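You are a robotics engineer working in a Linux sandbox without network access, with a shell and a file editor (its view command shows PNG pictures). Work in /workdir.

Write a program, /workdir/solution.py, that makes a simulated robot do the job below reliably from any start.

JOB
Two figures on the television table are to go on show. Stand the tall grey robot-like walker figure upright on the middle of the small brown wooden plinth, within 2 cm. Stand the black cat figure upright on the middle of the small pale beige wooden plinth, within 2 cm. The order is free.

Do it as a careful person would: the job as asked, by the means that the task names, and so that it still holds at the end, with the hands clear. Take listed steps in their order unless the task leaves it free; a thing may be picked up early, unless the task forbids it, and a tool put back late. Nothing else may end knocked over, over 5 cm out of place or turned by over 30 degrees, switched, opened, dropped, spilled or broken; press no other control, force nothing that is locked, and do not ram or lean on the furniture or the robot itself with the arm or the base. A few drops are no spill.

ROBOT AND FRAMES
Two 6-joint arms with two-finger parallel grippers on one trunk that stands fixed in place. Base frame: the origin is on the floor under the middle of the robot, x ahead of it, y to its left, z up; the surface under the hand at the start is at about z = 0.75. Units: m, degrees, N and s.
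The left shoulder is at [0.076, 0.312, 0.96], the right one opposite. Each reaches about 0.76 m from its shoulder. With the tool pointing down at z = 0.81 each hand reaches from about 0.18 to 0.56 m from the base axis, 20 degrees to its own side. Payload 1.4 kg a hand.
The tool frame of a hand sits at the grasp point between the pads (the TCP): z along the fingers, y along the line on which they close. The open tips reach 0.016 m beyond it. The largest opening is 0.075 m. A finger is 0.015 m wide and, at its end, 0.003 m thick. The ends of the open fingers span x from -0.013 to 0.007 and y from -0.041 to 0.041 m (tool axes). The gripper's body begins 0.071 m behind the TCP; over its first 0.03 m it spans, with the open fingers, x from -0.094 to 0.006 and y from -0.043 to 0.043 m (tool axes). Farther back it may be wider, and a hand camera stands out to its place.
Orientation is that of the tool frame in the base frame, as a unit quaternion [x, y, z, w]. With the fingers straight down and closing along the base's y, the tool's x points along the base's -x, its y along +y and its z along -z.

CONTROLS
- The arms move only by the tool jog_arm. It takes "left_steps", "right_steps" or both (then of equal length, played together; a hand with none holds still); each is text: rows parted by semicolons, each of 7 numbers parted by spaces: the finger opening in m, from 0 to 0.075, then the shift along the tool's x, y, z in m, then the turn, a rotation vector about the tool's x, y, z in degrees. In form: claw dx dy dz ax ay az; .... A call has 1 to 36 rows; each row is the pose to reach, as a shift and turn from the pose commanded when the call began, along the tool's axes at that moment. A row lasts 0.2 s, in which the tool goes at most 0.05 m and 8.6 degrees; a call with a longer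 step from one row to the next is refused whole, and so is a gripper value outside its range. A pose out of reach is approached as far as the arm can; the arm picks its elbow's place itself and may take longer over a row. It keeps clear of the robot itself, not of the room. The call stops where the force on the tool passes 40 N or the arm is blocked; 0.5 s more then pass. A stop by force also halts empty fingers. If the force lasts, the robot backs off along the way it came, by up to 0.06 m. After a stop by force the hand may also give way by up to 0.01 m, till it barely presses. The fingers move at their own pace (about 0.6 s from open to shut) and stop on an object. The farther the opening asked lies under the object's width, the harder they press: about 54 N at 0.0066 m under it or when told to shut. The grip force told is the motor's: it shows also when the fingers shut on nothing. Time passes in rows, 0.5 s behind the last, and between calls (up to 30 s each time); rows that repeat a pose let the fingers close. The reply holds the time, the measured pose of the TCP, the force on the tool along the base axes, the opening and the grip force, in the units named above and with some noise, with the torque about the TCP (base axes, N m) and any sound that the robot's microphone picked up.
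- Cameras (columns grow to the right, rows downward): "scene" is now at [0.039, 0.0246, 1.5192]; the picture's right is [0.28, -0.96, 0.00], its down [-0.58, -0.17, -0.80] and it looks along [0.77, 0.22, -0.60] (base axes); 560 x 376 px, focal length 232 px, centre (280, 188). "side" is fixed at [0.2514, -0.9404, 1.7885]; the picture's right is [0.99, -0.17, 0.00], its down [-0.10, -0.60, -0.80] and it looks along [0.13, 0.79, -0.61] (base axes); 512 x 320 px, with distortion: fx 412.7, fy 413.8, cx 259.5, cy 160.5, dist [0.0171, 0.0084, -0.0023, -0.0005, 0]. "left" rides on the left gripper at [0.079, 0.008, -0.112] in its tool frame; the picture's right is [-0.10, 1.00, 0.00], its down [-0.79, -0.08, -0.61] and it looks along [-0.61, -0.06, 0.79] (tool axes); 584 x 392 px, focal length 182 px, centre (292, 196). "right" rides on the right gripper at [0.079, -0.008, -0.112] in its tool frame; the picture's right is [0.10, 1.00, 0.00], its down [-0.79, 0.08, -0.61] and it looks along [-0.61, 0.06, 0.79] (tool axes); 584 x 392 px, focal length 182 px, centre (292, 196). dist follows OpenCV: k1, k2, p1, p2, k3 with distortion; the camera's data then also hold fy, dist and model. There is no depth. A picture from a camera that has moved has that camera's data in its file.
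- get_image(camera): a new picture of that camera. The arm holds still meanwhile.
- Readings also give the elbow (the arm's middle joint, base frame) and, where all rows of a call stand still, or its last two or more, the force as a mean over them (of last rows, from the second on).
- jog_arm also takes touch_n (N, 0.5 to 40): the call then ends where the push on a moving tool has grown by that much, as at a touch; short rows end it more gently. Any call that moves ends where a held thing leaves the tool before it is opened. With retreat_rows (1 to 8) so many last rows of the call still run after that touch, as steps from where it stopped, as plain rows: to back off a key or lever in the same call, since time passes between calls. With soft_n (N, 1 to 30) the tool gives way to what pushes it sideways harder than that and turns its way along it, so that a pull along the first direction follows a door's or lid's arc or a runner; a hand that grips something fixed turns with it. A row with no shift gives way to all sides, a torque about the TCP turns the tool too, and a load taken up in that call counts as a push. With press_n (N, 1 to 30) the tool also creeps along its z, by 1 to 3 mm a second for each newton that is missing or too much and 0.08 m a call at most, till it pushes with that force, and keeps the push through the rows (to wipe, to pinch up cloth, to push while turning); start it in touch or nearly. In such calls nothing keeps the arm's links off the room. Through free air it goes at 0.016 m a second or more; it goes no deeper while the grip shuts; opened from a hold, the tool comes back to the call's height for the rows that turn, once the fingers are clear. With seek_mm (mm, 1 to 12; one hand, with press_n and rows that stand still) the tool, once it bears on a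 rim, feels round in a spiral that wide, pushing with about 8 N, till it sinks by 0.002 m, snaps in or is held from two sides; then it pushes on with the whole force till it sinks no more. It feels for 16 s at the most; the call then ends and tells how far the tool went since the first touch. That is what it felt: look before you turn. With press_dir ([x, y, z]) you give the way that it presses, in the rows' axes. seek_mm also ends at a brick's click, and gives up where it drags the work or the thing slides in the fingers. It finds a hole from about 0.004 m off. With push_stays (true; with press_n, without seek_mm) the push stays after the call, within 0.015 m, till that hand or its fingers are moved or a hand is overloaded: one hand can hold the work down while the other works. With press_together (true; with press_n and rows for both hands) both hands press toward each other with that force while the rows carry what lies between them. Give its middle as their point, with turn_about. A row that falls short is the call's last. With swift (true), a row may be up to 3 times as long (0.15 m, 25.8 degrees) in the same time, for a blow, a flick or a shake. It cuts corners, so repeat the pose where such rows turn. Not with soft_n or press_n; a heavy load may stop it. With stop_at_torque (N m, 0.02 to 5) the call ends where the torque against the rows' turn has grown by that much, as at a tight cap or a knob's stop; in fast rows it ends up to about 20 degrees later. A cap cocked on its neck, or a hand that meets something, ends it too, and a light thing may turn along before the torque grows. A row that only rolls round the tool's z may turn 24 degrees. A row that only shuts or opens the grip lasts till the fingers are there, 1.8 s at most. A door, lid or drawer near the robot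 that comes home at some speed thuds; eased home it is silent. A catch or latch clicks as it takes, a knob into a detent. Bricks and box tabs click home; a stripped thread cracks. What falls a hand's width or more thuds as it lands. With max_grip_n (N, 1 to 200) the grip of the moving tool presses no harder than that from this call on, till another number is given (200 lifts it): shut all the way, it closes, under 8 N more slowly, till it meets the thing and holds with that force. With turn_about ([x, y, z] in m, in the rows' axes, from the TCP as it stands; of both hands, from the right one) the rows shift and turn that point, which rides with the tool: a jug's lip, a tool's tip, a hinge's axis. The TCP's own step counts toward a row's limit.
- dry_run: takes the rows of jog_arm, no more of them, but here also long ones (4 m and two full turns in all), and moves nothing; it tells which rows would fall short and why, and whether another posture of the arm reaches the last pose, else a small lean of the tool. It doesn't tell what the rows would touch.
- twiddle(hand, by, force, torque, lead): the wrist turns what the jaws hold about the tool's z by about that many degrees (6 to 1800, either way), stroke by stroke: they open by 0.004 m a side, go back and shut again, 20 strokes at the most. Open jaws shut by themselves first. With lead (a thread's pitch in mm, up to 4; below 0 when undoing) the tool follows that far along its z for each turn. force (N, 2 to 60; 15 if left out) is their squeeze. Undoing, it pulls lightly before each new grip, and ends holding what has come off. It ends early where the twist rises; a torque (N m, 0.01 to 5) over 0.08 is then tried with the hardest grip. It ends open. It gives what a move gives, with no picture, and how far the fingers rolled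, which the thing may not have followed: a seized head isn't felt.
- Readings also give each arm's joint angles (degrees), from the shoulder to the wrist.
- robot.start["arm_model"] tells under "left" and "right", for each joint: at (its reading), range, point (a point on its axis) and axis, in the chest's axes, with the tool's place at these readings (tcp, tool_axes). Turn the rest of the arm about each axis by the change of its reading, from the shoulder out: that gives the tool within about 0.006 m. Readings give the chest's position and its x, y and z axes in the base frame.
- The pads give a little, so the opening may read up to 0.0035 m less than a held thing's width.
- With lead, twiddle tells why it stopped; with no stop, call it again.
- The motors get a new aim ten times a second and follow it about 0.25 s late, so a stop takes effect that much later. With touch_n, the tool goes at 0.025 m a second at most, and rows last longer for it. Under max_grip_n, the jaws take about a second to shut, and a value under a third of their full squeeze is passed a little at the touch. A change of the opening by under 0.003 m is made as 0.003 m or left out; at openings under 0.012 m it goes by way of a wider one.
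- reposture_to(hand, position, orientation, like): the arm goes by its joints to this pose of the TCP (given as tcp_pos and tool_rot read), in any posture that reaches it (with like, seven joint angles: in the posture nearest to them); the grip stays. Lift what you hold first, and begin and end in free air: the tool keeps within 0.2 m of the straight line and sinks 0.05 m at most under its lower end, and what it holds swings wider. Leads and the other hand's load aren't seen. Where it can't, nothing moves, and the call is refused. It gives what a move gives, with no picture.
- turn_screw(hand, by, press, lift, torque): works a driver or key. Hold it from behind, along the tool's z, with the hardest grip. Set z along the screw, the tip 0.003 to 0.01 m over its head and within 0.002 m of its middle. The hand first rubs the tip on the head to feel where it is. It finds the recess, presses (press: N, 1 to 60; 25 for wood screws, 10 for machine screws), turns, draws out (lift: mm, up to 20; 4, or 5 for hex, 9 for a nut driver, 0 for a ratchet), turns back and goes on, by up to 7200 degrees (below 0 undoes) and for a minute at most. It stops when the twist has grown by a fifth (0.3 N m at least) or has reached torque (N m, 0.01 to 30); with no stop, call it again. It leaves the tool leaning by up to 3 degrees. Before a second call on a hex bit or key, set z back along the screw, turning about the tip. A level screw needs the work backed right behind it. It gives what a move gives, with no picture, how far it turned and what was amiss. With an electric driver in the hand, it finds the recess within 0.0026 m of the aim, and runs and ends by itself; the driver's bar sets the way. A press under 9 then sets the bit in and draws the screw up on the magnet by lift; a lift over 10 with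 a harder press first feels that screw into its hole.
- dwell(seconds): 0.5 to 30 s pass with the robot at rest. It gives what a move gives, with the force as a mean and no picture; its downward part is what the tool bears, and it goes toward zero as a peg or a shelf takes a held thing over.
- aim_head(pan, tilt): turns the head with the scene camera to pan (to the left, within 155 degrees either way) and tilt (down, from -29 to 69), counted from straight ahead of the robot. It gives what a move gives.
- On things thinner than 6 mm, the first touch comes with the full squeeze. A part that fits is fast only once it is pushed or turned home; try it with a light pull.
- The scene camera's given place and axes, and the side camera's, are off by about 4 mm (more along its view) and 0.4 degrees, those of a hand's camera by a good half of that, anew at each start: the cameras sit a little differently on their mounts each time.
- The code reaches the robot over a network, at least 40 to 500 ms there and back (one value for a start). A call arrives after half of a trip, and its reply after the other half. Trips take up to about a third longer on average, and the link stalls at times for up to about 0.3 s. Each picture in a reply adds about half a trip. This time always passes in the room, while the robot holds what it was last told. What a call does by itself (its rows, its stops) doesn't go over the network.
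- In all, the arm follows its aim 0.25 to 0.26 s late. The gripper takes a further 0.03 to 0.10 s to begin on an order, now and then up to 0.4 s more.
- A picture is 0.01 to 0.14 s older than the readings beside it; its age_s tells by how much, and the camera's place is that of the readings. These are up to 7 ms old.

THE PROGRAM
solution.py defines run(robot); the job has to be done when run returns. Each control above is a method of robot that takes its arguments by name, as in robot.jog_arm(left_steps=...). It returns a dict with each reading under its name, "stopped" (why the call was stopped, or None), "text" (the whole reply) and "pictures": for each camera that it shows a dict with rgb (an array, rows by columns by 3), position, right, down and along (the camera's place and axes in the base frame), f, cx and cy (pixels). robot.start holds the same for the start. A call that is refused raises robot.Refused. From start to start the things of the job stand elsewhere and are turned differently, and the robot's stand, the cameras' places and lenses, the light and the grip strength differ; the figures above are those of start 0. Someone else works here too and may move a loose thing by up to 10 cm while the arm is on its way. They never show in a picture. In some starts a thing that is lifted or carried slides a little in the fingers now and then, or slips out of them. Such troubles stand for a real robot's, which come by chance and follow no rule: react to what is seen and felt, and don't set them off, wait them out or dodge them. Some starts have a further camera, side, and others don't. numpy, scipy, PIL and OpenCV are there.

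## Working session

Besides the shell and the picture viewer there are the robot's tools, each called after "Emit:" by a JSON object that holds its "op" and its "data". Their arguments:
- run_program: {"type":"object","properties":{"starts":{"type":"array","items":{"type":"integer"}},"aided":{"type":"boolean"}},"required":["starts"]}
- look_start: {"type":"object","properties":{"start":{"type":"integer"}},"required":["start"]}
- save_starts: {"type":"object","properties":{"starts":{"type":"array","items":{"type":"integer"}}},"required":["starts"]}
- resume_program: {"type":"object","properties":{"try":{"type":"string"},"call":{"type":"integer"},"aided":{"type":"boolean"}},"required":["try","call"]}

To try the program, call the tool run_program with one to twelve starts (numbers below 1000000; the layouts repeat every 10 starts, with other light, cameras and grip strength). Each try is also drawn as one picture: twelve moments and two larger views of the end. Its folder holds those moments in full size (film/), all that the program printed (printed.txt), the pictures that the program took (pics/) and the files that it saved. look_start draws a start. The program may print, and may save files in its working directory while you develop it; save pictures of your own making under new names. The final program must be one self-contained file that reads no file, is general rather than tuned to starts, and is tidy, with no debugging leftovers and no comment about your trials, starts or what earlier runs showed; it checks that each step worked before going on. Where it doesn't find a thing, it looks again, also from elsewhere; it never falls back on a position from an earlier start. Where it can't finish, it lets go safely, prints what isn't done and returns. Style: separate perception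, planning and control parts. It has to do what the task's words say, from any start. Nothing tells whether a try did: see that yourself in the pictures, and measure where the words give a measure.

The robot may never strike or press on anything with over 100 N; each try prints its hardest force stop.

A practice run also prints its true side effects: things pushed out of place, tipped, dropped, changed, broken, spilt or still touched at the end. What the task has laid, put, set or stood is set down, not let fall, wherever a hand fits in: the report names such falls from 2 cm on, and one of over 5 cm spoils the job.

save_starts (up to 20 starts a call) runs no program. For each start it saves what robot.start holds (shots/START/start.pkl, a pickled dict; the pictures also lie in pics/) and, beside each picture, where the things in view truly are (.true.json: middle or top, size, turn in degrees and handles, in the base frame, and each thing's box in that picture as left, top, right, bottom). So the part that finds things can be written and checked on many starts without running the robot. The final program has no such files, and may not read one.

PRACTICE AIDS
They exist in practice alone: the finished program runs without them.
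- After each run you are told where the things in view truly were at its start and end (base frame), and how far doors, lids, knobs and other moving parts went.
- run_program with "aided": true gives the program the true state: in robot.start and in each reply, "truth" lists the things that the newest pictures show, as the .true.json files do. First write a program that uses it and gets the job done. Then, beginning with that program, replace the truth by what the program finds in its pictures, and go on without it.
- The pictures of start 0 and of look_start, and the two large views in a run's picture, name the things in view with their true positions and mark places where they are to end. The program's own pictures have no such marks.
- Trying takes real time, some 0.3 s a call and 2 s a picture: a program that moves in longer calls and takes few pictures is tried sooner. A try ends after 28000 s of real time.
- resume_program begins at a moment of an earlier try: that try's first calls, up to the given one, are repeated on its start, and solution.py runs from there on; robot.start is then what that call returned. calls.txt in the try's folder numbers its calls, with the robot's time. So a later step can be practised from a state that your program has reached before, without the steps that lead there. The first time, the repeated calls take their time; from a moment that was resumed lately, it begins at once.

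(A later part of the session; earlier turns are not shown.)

```bash
cd /workdir; cat src/a_head.py src/b_shapes.py src/c_robot.py
```

```text
"""Stand the grey walker on the brown plinth and the black cat on the beige plinth.

Perception fits shape models to the pictures of the head and hand cameras. Planning picks
the order, the hand, the grip and a way clear of the other things. Control closes the loop
round the soft joints. The task part takes each figure by its head and checks every step.
Lengths are in metres and angles in degrees; a pose is a 4 x 4 matrix in the base frame.
"""
import itertools
from collections import namedtuple

import cv2
import numpy as np
from scipy.spatial import ConvexHull
from scipy.spatial.transform import Rotation

TABLE_Z = 0.955
PLINTH_HEIGHT = 0.022
UP = np.array([0.0, 0.0, 1.0])
SIDE = {"left": 1, "right": -1}


# ======================================================================================
# Geometry
# ======================================================================================

def turn(axis, degrees):
    c, s = np.cos(np.radians(degrees)), np.sin(np.radians(degrees))
    return np.array({"x": [[1, 0, 0], [0, c, -s], [0, s, c]],
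                     "y": [[c, 0, s], [0, 1, 0], [-s, 0, c]],
                     "z": [[c, -s, 0], [s, c, 0], [0, 0, 1]]}[axis])


def frame(position, rotation=np.eye(3)):
    pose = np.eye(4)
    pose[:3, :3], pose[:3, 3] = rotation, position
    return pose


def place(pose, points):
    return np.asarray(points) @ pose[:3, :3].T + pose[:3, 3]


def shifted(pose, shift):
    return frame(pose[:3, 3] + shift, pose[:3, :3])


def rotation_vector(rotation):
    return Rotation.from_matrix(rotation).as_rotvec(degrees=True)


def heading(vector):
    return np.degrees(np.arctan2(vector[1], vector[0]))


def lean(pose):
    """Angle between a thing's own axis and the vertical."""
    return np.degrees(np.arccos(np.clip(pose[2, 2], -1, 1)))


def apart(a, b):
    """Horizontal distance between two poses."""
    return np.linalg.norm(a[:2, 3] - b[:2, 3])


def levelling(pose):
    """The least rotation that stands a thing upright."""
    return Rotation.align_vectors([UP], [pose[:3, 2]])[0].as_matrix()


def between(a, b, share):
    twist = Rotation.from_rotvec(share * rotation_vector(b[:3, :3] @ a[:3, :3].T), degrees=True)
    return frame(a[:3, 3] + share * (b[:3, 3] - a[:3, 3]), twist.as_matrix() @ a[:3, :3])


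def line(a, b, step):
    """Poses from just after a up to b, about one step (or 100 degrees a metre of it) apart."""
    angle = np.linalg.norm(rotation_vector(b[:3, :3] @ a[:3, :3].T))
    count = int(max(np.linalg.norm(b[:3, 3] - a[:3, 3]), angle / 200) / step) + 1
    return [between(a, b, (k + 1) / count) for k in range(count)]


# ======================================================================================
# Shapes of the things: convex parts in millimetres, x to the front, z up from the foot
# ======================================================================================

def ball(count):
    k = np.arange(count) + 0.5
    z, angle = 1 - 2 * k / count, k * np.pi * (3 - np.sqrt(5))
    return np.c_[np.sqrt(1 - z * z) * np.cos(angle), np.sqrt(1 - z * z) * np.sin(angle), z]


def blob(centre, radii, squareness=2):
    points = ball(260)
    return centre + radii * points / np.linalg.norm(points, squareness, axis=1, keepdims=True)


def rod(start, end, start_radius, end_radius):
    return np.vstack([start + start_radius * ball(60), end + end_radius * ball(60)])


def disc(radius, height):
    angles = np.linspace(0, 2 * np.pi, 48, endpoint=False)
    return np.array([[radius * np.cos(a), radius * np.sin(a), z] for a in angles for z in (0, height)])


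def box(length, width, height):
    return np.array(list(itertools.product((-length / 2, length / 2), (-width / 2, width / 2), (0, height))))


def pair(colour, points):
    return [(colour, points), (colour, points * [1, -1, 1])]


def outside(excess):
    return np.linalg.norm(np.maximum(excess, 0), axis=1) + np.minimum(excess.max(1), 0)


Part = namedtuple("Part", "colour points exposed")


class Shape:
    """A thing made of convex parts, the first of which is its foot."""

    def __init__(self, name, parts, symmetry=360, least_score=1.0):
        self.name, self.symmetry, self.least_score = name, symmetry, least_score
        clouds = [points / 1000 for _, points in parts]
        walls = [ConvexHull(cloud).equations for cloud in clouds]
        self.parts = []
        for (colour, _), cloud in zip(parts, clouds):
            buried = [(cloud @ wall[:, :3].T + wall[:, 3]).max(1) < -0.001 for wall in walls]
            self.parts.append(Part(colour, cloud, ~np.any(buried, axis=0)))
        points = np.vstack(clouds)
        self.height = points[:, 2].max()
        self.radius = np.hypot(points[:, 0], points[:, 1]).max()
        self.hull = points[ConvexHull(points).vertices]

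    def distance(self, points):
        """Signed distance of points, given in its own frame, from the box that holds it."""
        low, high = self.hull.min(0), self.hull.max(0)
        return outside(np.maximum(low - points, points - high))


class Figure(Shape):
    """A shape with a head to hold it by: `head` in its own frame, `seat` in the tool's."""

    def __init__(self, name, parts, head, head_width, seat, pitches, least_score):
        super().__init__(name, parts, least_score=least_score)
        self.head, self.seat = np.array(head) / 1000, np.array(seat) / 1000
        self.head_width, self.pitches = np.array(head_width) / 1000, pitches
        self.spheres = np.array([[0, 0, z, self.radius] for z in np.linspace(0.05, self.head[2] - 0.04, 3)]
                                + [[x, y, 0.01, 0.01] for x, y, _ in disc(0.032, 0)[::12]] + [[0, 0, 0.01, 0.01]])

    def distance(self, points):
        """Signed distance of points, given in its own frame, from the cylinder that holds it."""
        x, y, z = points.T
        return outside(np.c_[np.hypot(x, y) - self.radius, np.maximum(-z, z - self.height)])


CAT = Figure("cat", [
    ("wood", disc(37, 5.5)),
    ("black", blob([-6, 0, 37], [26, 25, 35])),
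    ("black", blob([5, 0, 79], [20, 20, 32])),
    ("black", blob([11, 0, 119], [22, 25, 21])),
    *pair("black", rod([7, 13, 130], [8, 16.5, 153], 7, 1)),
    *pair("yellow", blob([29, 12, 124], [3.5, 5, 5.5])),
    *pair("black", blob([31, 5.5, 109], [5, 7, 5])),
    *pair("white", rod([33, 12, 109], [30, 35, 110], 1.5, 4)),
    *pair("black", blob([20, 10, 37.5], [8, 8, 31])),
    *pair("black", blob([25, 10.5, 11.5], [10, 7.5, 6.5])),
    *pair("black", blob([1, 20, 22], [20, 9.5, 16])),
    ("black", rod([-27, 2, 13], [-32, 27, 24], 4.5, 4.5)),
    ("black", rod([-29, 27, 25], [-21, 35, 55], 4.5, 4.5)),
    ("black", rod([-21, 35, 55], [-16, 35, 77], 4, 4))],
    head=[11, 0, 119], head_width=[34, 62], seat=[-7, 0, -6], pitches=(25, 18, 10, 32, 3), least_score=1.0)

WALKER = Figure("walker", [
    ("black", disc(40, 4)),
    *pair("taupe", blob([11, 17, 11], [17, 10, 6])),
    ("grey", blob([0, 0, 55.5], [21, 33.5, 42.5], 3)),
    ("grey", blob([0, 0, 124], [17.5, 27, 30], 4)),
    *pair("grey", blob([0, 37, 120], [8.5, 7, 31])),
    *pair("grey", blob([0, 38, 62], [8, 7.5, 27], 2.5)),
    ("taupe", blob([0, 0, 170.5], [17.3, 17.3, 17.5], 3)),
    ("yellow", blob([19, 0, 175], [4.5, 12, 3.5], 3))],
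    head=[0, 0, 170.5], head_width=[26, 48], seat=[-1, 0, -5], pitches=(12, 6, 0, 20, -6), least_score=1.0)

BROWN_PLINTH = Shape("brown plinth", [("brown", box(50, 50, 22))], symmetry=90)
BEIGE_PLINTH = Shape("beige plinth", [("beige", box(50, 50, 22))], symmetry=90)
LOUDSPEAKER = Shape("loudspeaker", [("black", box(160, 140, 204))], symmetry=180)
CARD = Shape("tent card", [("grey", box(36, 55, 47) * np.tile([[1, 1, 1], [0.05, 1, 1]], (4, 1)))], symmetry=180)
PLINTH_OF = {WALKER: BROWN_PLINTH, CAT: BEIGE_PLINTH}


# ======================================================================================
# Shape and kinematics of the arms
# ======================================================================================

UPPER_ARM, FOREARM, WRIST = np.array([0, 0, 0.264]), np.array([0.245, 0, 0.06]), np.array([0.074, 0, 0])
WRIST_TO_TCP = np.array([0.044, 0, 0.1663])
LOWEST, HIGHEST = np.array([-146, -86, 20, -87, 4, -116]), np.array([171, 116, 172, 87, 176, 116])
OPEN = 0.075

# Spheres (x, y, z, radius) in the tool frame: open fingers, body, camera boom and camera.
HAND_SPHERES = np.array(
    [[x, side * y, z, radius] for side in (1, -1) for x, y, z, radius in
     [(-0.002, 0.04, 0.008, 0.009), (-0.008, 0.044, -0.016, 0.015), (-0.012, 0.05, -0.048, 0.022),
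      (-0.05, 0.05, -0.052, 0.026), (-0.02, 0.03, -0.08, 0.028), (-0.068, 0.03, -0.08, 0.028)]]
    + [[-0.044, 0, -0.12, 0.034], [-0.044, 0, -0.166, 0.038], [-0.11, 0, -0.166, 0.04],
       [0.005, 0, -0.13, 0.014], [0.03, 0, -0.128, 0.014], [0.055, 0, -0.126, 0.014], [0.0875, 0, -0.123, 0.024]])


def shoulder(hand):
    return np.array([0.06, 0.3 * SIDE[hand], 0.96])


def tool_rotation(azimuth, pitch):
    """Fingers pointing along `azimuth` and down by `pitch`, closing horizontally."""
    return turn("z", azimuth) @ turn("y", 90 + pitch)


def linkage(hand, joints):
    """The tool's pose, and the places of the shoulder, the elbow and the two wrist joints."""
    swing = turn("z", -SIDE[hand] * joints[0])
    points, pitch = [shoulder(hand) + 0.02 * swing[:, 0]], 0
    for link, bend in ((UPPER_ARM, joints[1]), (FOREARM, joints[2] - 90), (WRIST, joints[3])):
        pitch += bend
        points.append(points[-1] + swing @ turn("y", pitch) @ link)
    rotation = (swing @ turn("y", pitch) @ turn("z", SIDE[hand] * (joints[4] - 90))
                @ turn("x", -SIDE[hand] * joints[5]) @ turn("y", 90))
    return frame(points[-1] + rotation @ WRIST_TO_TCP, rotation), np.array(points)


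def forward(hand, joints):
    return linkage(hand, joints)[0]


def inverse(hand, pose):
    """Elbow-up joint angles that give this tool pose, or None if it is out of reach."""
    wrist = place(pose, -WRIST_TO_TCP) - shoulder(hand)
    swing = heading(wrist)
    rotation, wrist = turn("z", -swing) @ pose[:3, :3], turn("z", -swing) @ wrist
    pitch = np.degrees(np.arctan2(-rotation[2, 2], rotation[0, 2]))
    yaw = np.degrees(np.arcsin(np.clip(rotation[1, 2], -1, 1)))
    rolled = (turn("y", pitch) @ turn("z", yaw)).T @ rotation @ turn("y", -90)
    out, _, up = wrist - [0.02, 0, 0] - turn("y", pitch) @ WRIST
    span, upper, fore = np.hypot(out, up), np.linalg.norm(UPPER_ARM), np.linalg.norm(FOREARM)
    if not 0.1 < span < upper + fore:
        return None
    rise = np.arctan2(up, out) + np.arccos((upper ** 2 + span ** 2 - fore ** 2) / (2 * upper * span))
    slope = np.arctan2(FOREARM[2], FOREARM[0]) - np.arctan2(up - upper * np.sin(rise), out - upper * np.cos(rise))
    rise, slope, side = np.degrees(rise), np.degrees(slope), SIDE[hand]
    joints = np.array([-side * swing, 90 - rise, slope + rise, pitch - slope, 90 + side * yaw,
                       -side * heading(rolled[1:, 1])])
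    return joints if ((joints > LOWEST) & (joints < HIGHEST)).all() else None


def moved_spheres(pose, spheres):
    return np.c_[place(pose, spheres[:, :3]), spheres[:, 3]]


def arm_spheres(hand, joints):
    """Spheres that cover the arm from the elbow on, in the base frame."""
    pose, points = linkage(hand, joints)
    links = np.vstack([np.linspace(points[1], points[2], 7), points[2:].mean(0)])
    return np.vstack([moved_spheres(pose, HAND_SPHERES), np.c_[links, np.full(len(links), 0.04)]])


def arm_screens(hand, joints):
    """Convex point sets that cover the arm as a camera sees it from outside."""
    points = linkage(hand, joints)[1]
    upper_arm = np.vstack([points[0] + 0.04 * ball(20), points[1] + 0.055 * ball(20)])
    return [sphere[:3] + (sphere[3] + 0.004) * ball(30) for sphere in arm_spheres(hand, joints)] + [upper_arm]


def finger_screens(pose, gap):
    """Convex point sets that cover the gripper as its own camera sees it."""
    finger = np.array([[0.008, -0.001, 0.018], [-0.008, -0.001, 0.018], [0.008, 0.005, 0.018],
                       [0.012, -0.001, -0.05], [0.012, 0.034, -0.06], [-0.07, -0.001, -0.06]]) + [0, gap / 2, 0]
    body = np.array(list(itertools.product((-0.094, 0.008), (-0.07, 0.07), (-0.1, -0.05))))
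    return [place(pose, points) for points in (finger, finger * [1, -1, 1], body)]
```

```bash
cd /workdir; cat src/d_perception.py src/e_planning.py
```

```text
# ======================================================================================
# Perception: evidence in a picture, and the poses of the things that explain it
# ======================================================================================

# Each colour: ranges of the green level, of log(red / green) and of log(green / blue).
COLOURS = {
    "black": ((14, 100), (-0.15, 0.15), (-0.15, 0.13)),
    "grey": ((85, 300), (-0.12, 0.10), (-0.12, 0.10)),
    "taupe": ((30, 170), (-0.05, 0.22), (-0.03, 0.22)),
    "white": ((90, 300), (-0.15, 0.20), (-0.15, 0.25)),
    "yellow": ((80, 300), (-0.20, 0.35), (0.30, 2.50)),
    "wood": ((42, 170), (0.20, 0.52), (0.18, 0.60)),
    "brown": ((36, 135), (0.32, 0.68), (0.22, 0.62)),
    "beige": ((115, 300), (-0.08, 0.30), (0.14, 0.75)),
}
SMALL_MARKS = ("yellow", "white")
DIRECTIONS = 12
LAYER = {colour: DIRECTIONS + k for k, colour in enumerate(COLOURS)}
GRAIN = DIRECTIONS + len(COLOURS)
BACKGROUND, HIDDEN = 254, 255

Template = namedtuple("Template", "points layers weights shown")
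Sighting = namedtuple("Sighting", "pose score shown")


def band(value, low, high, softness):
    return np.clip(np.minimum(value - low, high - value) / softness + 0.5, 0, 1)


def colour_layers(image):
    """How well each pixel matches each colour, once the camera's cast is taken out."""
    logs = np.log(image + 8)
    level, warm, yellow = image[..., 1], logs[..., 0] - logs[..., 1], logs[..., 1] - logs[..., 2]
    neutral = (level > 35) & (level < 215) & (np.abs(warm) < 0.25) & (np.abs(yellow) < 0.2)
    if neutral.sum() > 500:
        warm = warm - np.percentile(warm[neutral], 20)
        yellow = yellow - np.percentile(yellow[neutral], 20)
    return [band(np.log(level + 1), np.log(levels[0]), np.log(levels[1]), 0.4)
            * band(warm, *warms, 0.12) * band(yellow, *yellows, 0.12)
            for levels, warms, yellows in COLOURS.values()]


def edge_layers(image):
    """Contrast across each direction, and last the contrast across any."""
    scale = 8 * (cv2.GaussianBlur(image, (0, 0), 2.5) + 12)
    dx, dy = cv2.Sobel(image, -1, 1, 0) / scale, cv2.Sobel(image, -1, 0, 1) / scale
    xx, xy, yy = (dx * dx).mean(2), (dx * dy).mean(2), (dy * dy).mean(2)
    strength = np.log1p(np.sqrt(xx + yy) / 0.03)
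    cos, sin = (xx - yy) / (xx + yy + 1e-6), 2 * xy / (xx + yy + 1e-6)
    angles = np.linspace(0, 2 * np.pi, DIRECTIONS, endpoint=False)
    return [strength * np.maximum(0, cos * np.cos(a) + sin * np.sin(a)) for a in angles], strength


class View:
    """One picture with its camera. `screens` are convex point sets of the robot that hide things."""

    def __init__(self, picture, screens=()):
        self.eye = np.array(picture["position"], float)
        self.axes = np.array([picture["right"], picture["down"], picture["along"]], float)
        self.focal, self.centre = picture["f"], np.array([picture["cx"], picture["cy"]]) - 0.5
        self.rows, self.columns = picture["rgb"].shape[:2]
        image = cv2.GaussianBlur(picture["rgb"].astype(np.float32), (0, 0), 0.6)
        edges, grain = edge_layers(image)
        self._layers = {0: np.array(edges + colour_layers(image) + [grain], np.float32)}
        self.screened = np.zeros((2 * self.rows, 2 * self.columns), np.uint8)
        for points in screens:
            if ((points - self.eye) @ self.axes[2]).min() > 0.01:
                self._paint(self.screened, cv2.convexHull(self.pixels(points).astype(np.float32))[:, 0], 1)

    def pixels(self, points):
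        local = (points - self.eye) @ self.axes.T
        return self.centre + self.focal * local[..., :2] / np.maximum(local[..., 2:], 0.01)

    def rays(self, pixels):
        """Directions through pixels, scaled to a depth of one."""
        return np.c_[(pixels - self.centre) / self.focal, np.ones(len(pixels))] @ self.axes

    def layers(self, blur):
        if blur not in self._layers:
            self._layers[blur] = np.array([cv2.GaussianBlur(layer, (0, 0), blur) for layer in self._layers[0]])
        return self._layers[blur]

    @staticmethod
    def _paint(labels, outline, label):
        cv2.fillConvexPoly(labels, np.round((2 * outline + 0.5) * 16).astype(np.int32), label, shift=4)

    def _label_at(self, labels, pixels):
        inside = ((pixels > 2) & (pixels < [self.columns - 3, self.rows - 3])).all(1)
        column, row = np.round(2 * pixels * inside[:, None] + 0.5).astype(int).T
        return np.where(inside, labels[row, column], HIDDEN)

    def template(self, shape, pose, others=None, samples=150, screens=True):
        """Points of a thing at about this pose, each with the evidence that it should show."""
        drawn = []
        for thing, at in [(shape, pose)] + [item for item in (others or {}).items() if item[0] is not shape]:
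            foot_seen_from_above = (self.eye - at[:3, 3]) @ at[:3, 2] > 0
            for k, part in enumerate(thing.parts):
                points = place(at, part.points)
                pixels = self.pixels(points)
                rim = cv2.convexHull(pixels.astype(np.float32), returnPoints=False)[:, 0]
                distance = np.linalg.norm(points.mean(0) - self.eye) + 0.04 * (k == 0 and foot_seen_from_above)
                if thing is shape or ((points - self.eye) @ self.axes[2]).min() > 0.01:
                    drawn.append((distance, k if thing is shape else HIDDEN, rim, pixels[rim]))
        labels = np.full(self.screened.shape, BACKGROUND, np.uint8)
        for _, label, _, outline in sorted(drawn, key=lambda item: -item[0]):
            self._paint(labels, outline, label)
        if screens:
            labels[self.screened > 0] = HIDDEN

        whole = cv2.convexHull(self.pixels(place(pose, shape.hull)).astype(np.float32))[:, 0]
        low, high = np.maximum(whole.min(0), 0), np.minimum(whole.max(0), [self.columns, self.rows])
        if (high - low < 4).any():
            return None
        spacing = max(1.0, np.sqrt(np.prod(high - low) / (2 * samples)))
        to_own = np.linalg.inv(pose)
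        depths = np.array([(place(pose, part.points.mean(0)) - self.eye) @ self.axes[2] for part in shape.parts])
        colours = np.array([LAYER[part.colour] for part in shape.parts])

        def lifted(pixels, depth):
            return place(to_own, self.eye + self.rays(pixels) * np.reshape(depth, (-1, 1)))

        edges, rings, rim_count = [], [], 0
        for _, k, rim, outline in (item for item in drawn if item[1] != HIDDEN):
            part, sides = shape.parts[k], np.roll(outline, -1, 0) - outline
            lengths = np.linalg.norm(sides, axis=1) + 1e-9
            way = np.arange(0, lengths.sum(), spacing)
            side = np.searchsorted(np.cumsum(lengths), way, "right")
            share = ((way - np.cumsum(lengths)[side]) / lengths[side] + 1)[:, None]
            pixels = outline[side] + share * sides[side]
            start, end = rim[side], np.roll(rim, -1)[side]
            points = part.points[start] + share * (part.points[end] - part.points[start])
            normals = np.c_[sides[side, 1], -sides[side, 0]] / lengths[side, None]
            inner, outer = (self._label_at(labels, pixels + d * normals) for d in (-0.7, 1.2))
            exposed = part.exposed[start] & part.exposed[end]
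            rim_count += (exposed & ((inner == k) | (inner == HIDDEN))).sum()
            kept = exposed & (inner == k) & (outer != HIDDEN)
            direction = np.round(np.arctan2(normals[:, 1], normals[:, 0]) / np.pi * DIRECTIONS) % DIRECTIONS
            crease = np.append(colours, -1)[np.minimum(outer, len(colours))] == colours[k]
            edges.append(np.c_[points, direction, np.where(crease, 0.35, 1.0)][kept])
            beyond = pixels + (1.5 + spacing / 2) * normals
            kept &= self._label_at(labels, beyond) == BACKGROUND
            depth = (place(pose, points[kept]) - self.eye) @ self.axes[2]
            rings.append(np.c_[lifted(beyond[kept], depth), np.tile([colours[k], 1.0], (kept.sum(), 1))])
        edges, rings = np.vstack(edges), np.vstack(rings)

        grid = np.stack(np.meshgrid(*(np.arange(a, b, spacing) for a, b in zip(low, high))), -1).reshape(-1, 2)
        owner = self._label_at(labels, grid)
        grid, owner = grid[owner < BACKGROUND], owner[owner < BACKGROUND]
        if len(edges) < 15 or len(grid) < 15:
            return None
        mark = np.isin(colours[owner], [LAYER[colour] for colour in SMALL_MARKS])
        fill = np.c_[lifted(grid, depths[owner]), colours[owner], np.where(mark, 3.0, 1.0)]
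        core = np.all([self._label_at(labels, grid + d) == owner for d in 2 * np.r_[np.eye(2), -np.eye(2)]], axis=0)
        smooth = np.c_[fill[core, :3], np.tile([GRAIN, 1.0], (core.sum(), 1))]

        groups = [(edges, 1.0), (fill, 1.0), (rings, -0.6), (smooth, -0.4)]
        rows = np.vstack([rows * [1, 1, 1, 1, weight / rows[:, 4].sum()] for rows, weight in groups if len(rows)])
        return Template(rows[:, :3], rows[:, 3], rows[:, 4], len(edges) / rim_count)

    def scores(self, template, positions, rotations, blur):
        """How well the picture bears out the template at each of many poses."""
        turned = np.swapaxes(self.axes @ rotations, -1, -2).astype(np.float32)
        origins = ((positions - self.eye) @ self.axes.T).astype(np.float32)
        local = template.points.astype(np.float32) @ turned + origins[:, None]
        zoom = np.float32(self.focal) / np.maximum(local[..., 2], np.float32(0.01))
        columns = np.clip(local[..., 0] * zoom + np.float32(self.centre[0]), 0, self.columns - 1)
        rows = np.clip(local[..., 1] * zoom + np.float32(self.centre[1]), 0, self.rows - 1)
        rows += (template.layers * self.rows).astype(np.float32)
        values = cv2.remap(self.layers(blur).reshape(-1, self.columns), columns, rows, cv2.INTER_LINEAR)
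        return values @ template.weights.astype(np.float32)


def fit(view, shape, guess, doubt, blurs, others=None, pivot=None, spin=20.0, draws=500):
    """The best pose near a guess, by the cross-entropy method, or None if nothing of it shows.

    `doubt` holds the standard deviations of a shift and of a turn about `pivot`, along and about
    the base axes; `spin` is that of a turn of the thing about its own axis.
    """
    pivot = guess[:3, 3] if pivot is None else pivot
    scale = np.r_[doubt, spin]

    def poses(steps):
        steps = steps * scale
        swing = Rotation.from_rotvec(steps[:, 3:6], degrees=True).as_matrix()
        own = Rotation.from_rotvec(steps[:, 6:] * UP, degrees=True).as_matrix()
        return pivot + swing @ (guess[:3, 3] - pivot) + steps[:, :3], swing @ guess[:3, :3] @ own

    random = np.random.default_rng(0)
    mean, spread, pose = np.zeros(7), np.eye(7), guess
    for blur in blurs:
        template = view.template(shape, pose, others)
        if template is None:
            return None
        for _ in range(5):
            steps = random.multivariate_normal(mean, spread, draws)
            merit = view.scores(template, *poses(steps), blur) - 0.005 * (steps ** 2).sum(1)
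            best = steps[np.argsort(-merit)[:draws // 12]]
            mean, spread = best.mean(0), 1.3 * np.cov(best.T) + 0.1 * spread
        spread = 2 * spread + 0.003 * np.eye(7)
        pose = frame(*(item[0] for item in poses(mean[None])))
    return rate(view, shape, pose, others)


def rate(view, shape, pose, others=None):
    """The sighting of a thing at exactly this pose."""
    template = view.template(shape, pose, others)
    if template is None:
        return None
    filling = template._replace(weights=np.maximum(template.weights, 0) * (template.layers >= DIRECTIONS))
    score, colour = (view.scores(t, pose[None, :3, 3], pose[:3, :3], 0)[0] for t in (template, filling))
    return Sighting(pose, float(score * min(1, 0.3 + 1.5 * colour)), template.shown)


def search(view, shape, area, height, others=None, candidates=4):
    """Sightings, best first, of a thing standing at `height` within area = (x0, x1, y0, y1)."""
    step, tile = 0.006, 0.24
    peaks = []
    for x0, y0 in itertools.product(np.arange(area[0], area[1], tile), np.arange(area[2], area[3], tile)):
        xs, ys = np.arange(x0, min(x0 + tile, area[1]), step), np.arange(y0, min(y0 + tile, area[3]), step)
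        positions = np.stack(np.meshgrid(xs, ys, [height]), -1).reshape(-1, 3)
        for yaw in np.arange(0, shape.symmetry, 30):
            template = view.template(shape, frame(positions.mean(0), turn("z", yaw)), samples=60, screens=False)
            if template is not None:
                scores = view.scores(template, positions, turn("z", yaw), 1)
                peaks += [(scores[k], yaw, positions[k]) for k in np.argsort(-scores)[:40]]
    spots, tried = [], []
    for _, yaw, position in sorted(peaks, key=lambda peak: -peak[0]):
        near = [other for other, spot in tried if np.linalg.norm(spot - position) < 0.03]
        if not near and len(spots) < candidates:
            spots.append(position)
        elif not (np.linalg.norm(spots[0] - position) < 0.02 and len(near) < 3
                  and all(45 < (yaw - other) % 360 < shape.symmetry - 45 for other in near)):
            continue
        tried.append((yaw, position))
    found = [fit(view, shape, frame(position, turn("z", yaw)), [0.01, 0.01, 0, 0, 0, 0], (1, 0), others, draws=200)
             for yaw, position in tried]
    return sorted((seen for seen in found if seen), key=lambda seen: -seen.score)


# ======================================================================================
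# Planning: which figure first, with which hand, and by which way
# ======================================================================================

CARRY_HEIGHT = 0.044      # of a carried figure's foot over the table
STANDOFF = 0.11           # from where the hand starts towards a figure
ROOMY, TIGHT = 0.04, 0.006  # clearances that cost nothing, and that rule a way out

Grip = namedtuple("Grip", "cost figure hand pose")
Carry = namedtuple("Carry", "cost stops")


def park_joints(hand):
    return inverse(hand, frame([0.27, 0.44 * SIDE[hand], 1.22], tool_rotation(34 * SIDE[hand], 35)))


def backed_off(pose, back, up=0.0):
    """The tool's pose drawn back level, and raised."""
    return shifted(pose, up * UP - back * turn("z", heading(pose[:3, 2]))[:, 0])


def gripping_pose(figure, pose, rotation):
    return frame(place(pose, figure.head) - rotation @ figure.seat, rotation)


def clearance(spheres, things):
    gaps = [(shape.distance(place(np.linalg.inv(pose), spheres[:, :3])) - spheres[:, 3]).min()
            for shape, pose in things.items()]
    return min(gaps, default=np.inf)


def without(things, *shapes):
    return {shape: pose for shape, pose in things.items() if shape not in shapes}


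def tightness(gap):
    return np.inf if gap < TIGHT else 10 * max(0, 1 - gap / ROOMY) ** 2


def posture_cost(hand, joints, things):
    """Grows as the arm gets near a thing or the table, or is nearly stretched."""
    if joints is None:
        return np.inf
    spheres = arm_spheres(hand, joints)
    gap = min(clearance(spheres, things), (spheres[:, 2] - spheres[:, 3]).min() - TABLE_Z - 0.015)
    return tightness(gap) + 3 * max(0, 1 - (joints[2] - LOWEST[2]) / 40) ** 2


def way_cost(hand, poses, things):
    worst = 0
    for pose in poses:
        worst = max(worst, posture_cost(hand, inverse(hand, pose), things))
        if worst == np.inf:
            break
    return worst


def swing_cost(hand, start, end, things):
    return max(posture_cost(hand, joints, things) for joints in np.linspace(start, end, 9))


def hidden(eye, point, spheres):
    """Whether any of the spheres lies on the line from the eye to the point."""
    sight = point - eye
    along = np.clip((spheres[:, :3] - eye) @ sight / (sight @ sight), 0, 1)
    return (np.linalg.norm(eye + along[:, None] * sight - spheres[:, :3], axis=1) < spheres[:, 3] + 0.01).any()


def plan_entry(hand, standoff, things):
    """The cost of the best way between the parked arm and a pose, and the waypoint that it passes."""
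    best = np.inf, None
    for back, up in ((0.03, 0.07), (0.05, 0.12), (0, 0.12), (0.09, 0.16), (0.06, 0.03)):
        entry = backed_off(standoff, back, up)
        cost = way_cost(hand, line(standoff, entry, 0.03), things)
        if cost < best[0]:
            cost = max(cost, swing_cost(hand, park_joints(hand), inverse(hand, entry), things))
            best = min(best, (cost, entry), key=lambda item: item[0])
        if best[0] < 0.1:
            break
    return best


def lifted(hand, pose):
    """Where a figure is after the lift, which also draws it in a little."""
    inward = turn("z", heading(shoulder(hand) - pose[:3, 3]))[:, 0]
    return frame([*(pose[:2, 3] + 0.015 * inward[:2]), max(TABLE_Z + CARRY_HEIGHT, pose[2, 3] + 0.015)],
                 levelling(pose) @ pose[:3, :3])


def plan_grips(figure, things):
    """The ways to take a standing figure by its head, best first."""
    pose, rest, grips = things[figure], without(things, figure), []
    for hand, offset, pitch in itertools.product(SIDE, (0, 12, -12, 24, -24, 38, -38), figure.pitches):
        rotation = tool_rotation(heading(pose[:3, 3] - shoulder(hand)) + offset, pitch)
        grip = gripping_pose(figure, pose, rotation)
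        way = [lifted(hand, pose) @ np.linalg.inv(pose) @ grip, grip] + line(grip, backed_off(grip, STANDOFF), 0.04)
        cost = way_cost(hand, way, rest) + abs(offset) / 40 + 0.15 * figure.pitches.index(pitch)
        if cost < np.inf:
            grips.append(Grip(cost, figure, hand, grip))
    return sorted(grips, key=lambda grip: grip.cost)


def leg_cost(figure, hand, hold, start, end, things):
    """Cost of carrying a figure straight between two poses; `hold` is its pose in the tool's frame."""
    poses, tool = line(start, end, 0.025), np.linalg.inv(hold)
    gap = clearance(np.vstack([moved_spheres(pose, figure.spheres) for pose in poses]), things)
    gap = max(gap, TIGHT) if gap > clearance(moved_spheres(start, figure.spheres), things) - 0.001 else gap
    cost = tightness(gap)
    return cost if cost == np.inf else max(cost, way_cost(hand, [pose @ tool for pose in poses], things))


def plan_carry(figure, hand, hold, start, things, eye):
    """The best poses for a lifted figure to pass, the last one over its plinth, or None."""
    plinth = things[PLINTH_OF[figure]][:3, 3]
    rest, tool = without(things, figure, PLINTH_OF[figure]), np.linalg.inv(hold)
    radial = heading(plinth - shoulder(hand)) - heading((start @ tool)[:3, 2])
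    ends = []
    for offset in (0, 15, -15, 30, -30, 45, -45):
        end = frame([*plinth[:2], TABLE_Z + CARRY_HEIGHT], turn("z", radial + offset) @ start[:3, :3])
        down = shifted(end, (PLINTH_HEIGHT - CARRY_HEIGHT) * UP) @ tool
        cost = way_cost(hand, [end @ tool, down] + line(down, backed_off(down, 0.08, 0.04), 0.03), rest)
        if cost < np.inf:
            spheres = arm_spheres(hand, inverse(hand, down))
            cost += sum(hidden(eye, plinth + [0, y, z], spheres) for y in (-0.03, 0.03) for z in (0.02, 0.08))
            ends.append((cost + abs(offset) / 60, end))
    best = Carry(np.inf, None)
    for end_cost, end in sorted(ends, key=lambda item: item[0])[:3]:
        across = turn("z", heading(end[:3, 3] - start[:3, 3]))[:, 1]
        for aside, share in [(0, 0.5)] + list(itertools.product((0.04, -0.04, 0.08, -0.08, 0.13, -0.13),
                                                                (0.5, 0.2, 0.8))):
            cost = end_cost + 8 * abs(aside)
            if cost < best.cost:
                via = shifted(between(start, end, share), aside * across)
                cost += max(leg_cost(figure, hand, hold, *leg, rest) for leg in ((start, via), (via, end)))
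                best = min(best, Carry(cost, [via, end]), key=lambda carry: carry.cost)
    return best if best.stops else None


def plan_move(figure, things, eye):
    """The best grip for taking a figure to its plinth, with the cost of the whole move, or None."""
    best, tried = None, dict.fromkeys(SIDE, 0)
    for grip in plan_grips(figure, things):
        if tried[grip.hand] == 4 or (best and grip.cost > best.cost):
            continue
        cost = grip.cost + plan_entry(grip.hand, backed_off(grip.pose, STANDOFF), things)[0]
        if cost == np.inf:
            continue
        tried[grip.hand] += 1
        hold = np.linalg.inv(grip.pose) @ things[figure]
        carry = plan_carry(figure, grip.hand, hold, lifted(grip.hand, things[figure]), things, eye)
        if carry and (not best or cost + carry.cost < best.cost):
            best = grip._replace(cost=cost + carry.cost)
    return best


def on_plinth(figure, things):
    """The pose in which a figure is to end."""
    return shifted(things[PLINTH_OF[figure]], PLINTH_HEIGHT * UP)


def plan_next(figures, things, eye):
    """The grip to begin with, such that the figure still to come can be moved as well."""
    options = []
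    for figure in figures:
        first = plan_move(figure, things, eye)
        if first:
            later = [plan_move(other, {**things, figure: on_plinth(figure, things)}, eye)
                     for other in figures if other is not figure]
            options.append((first.cost + sum(move.cost if move else 100 for move in later), first))
    return min(options, key=lambda option: option[0])[1] if options else None
```

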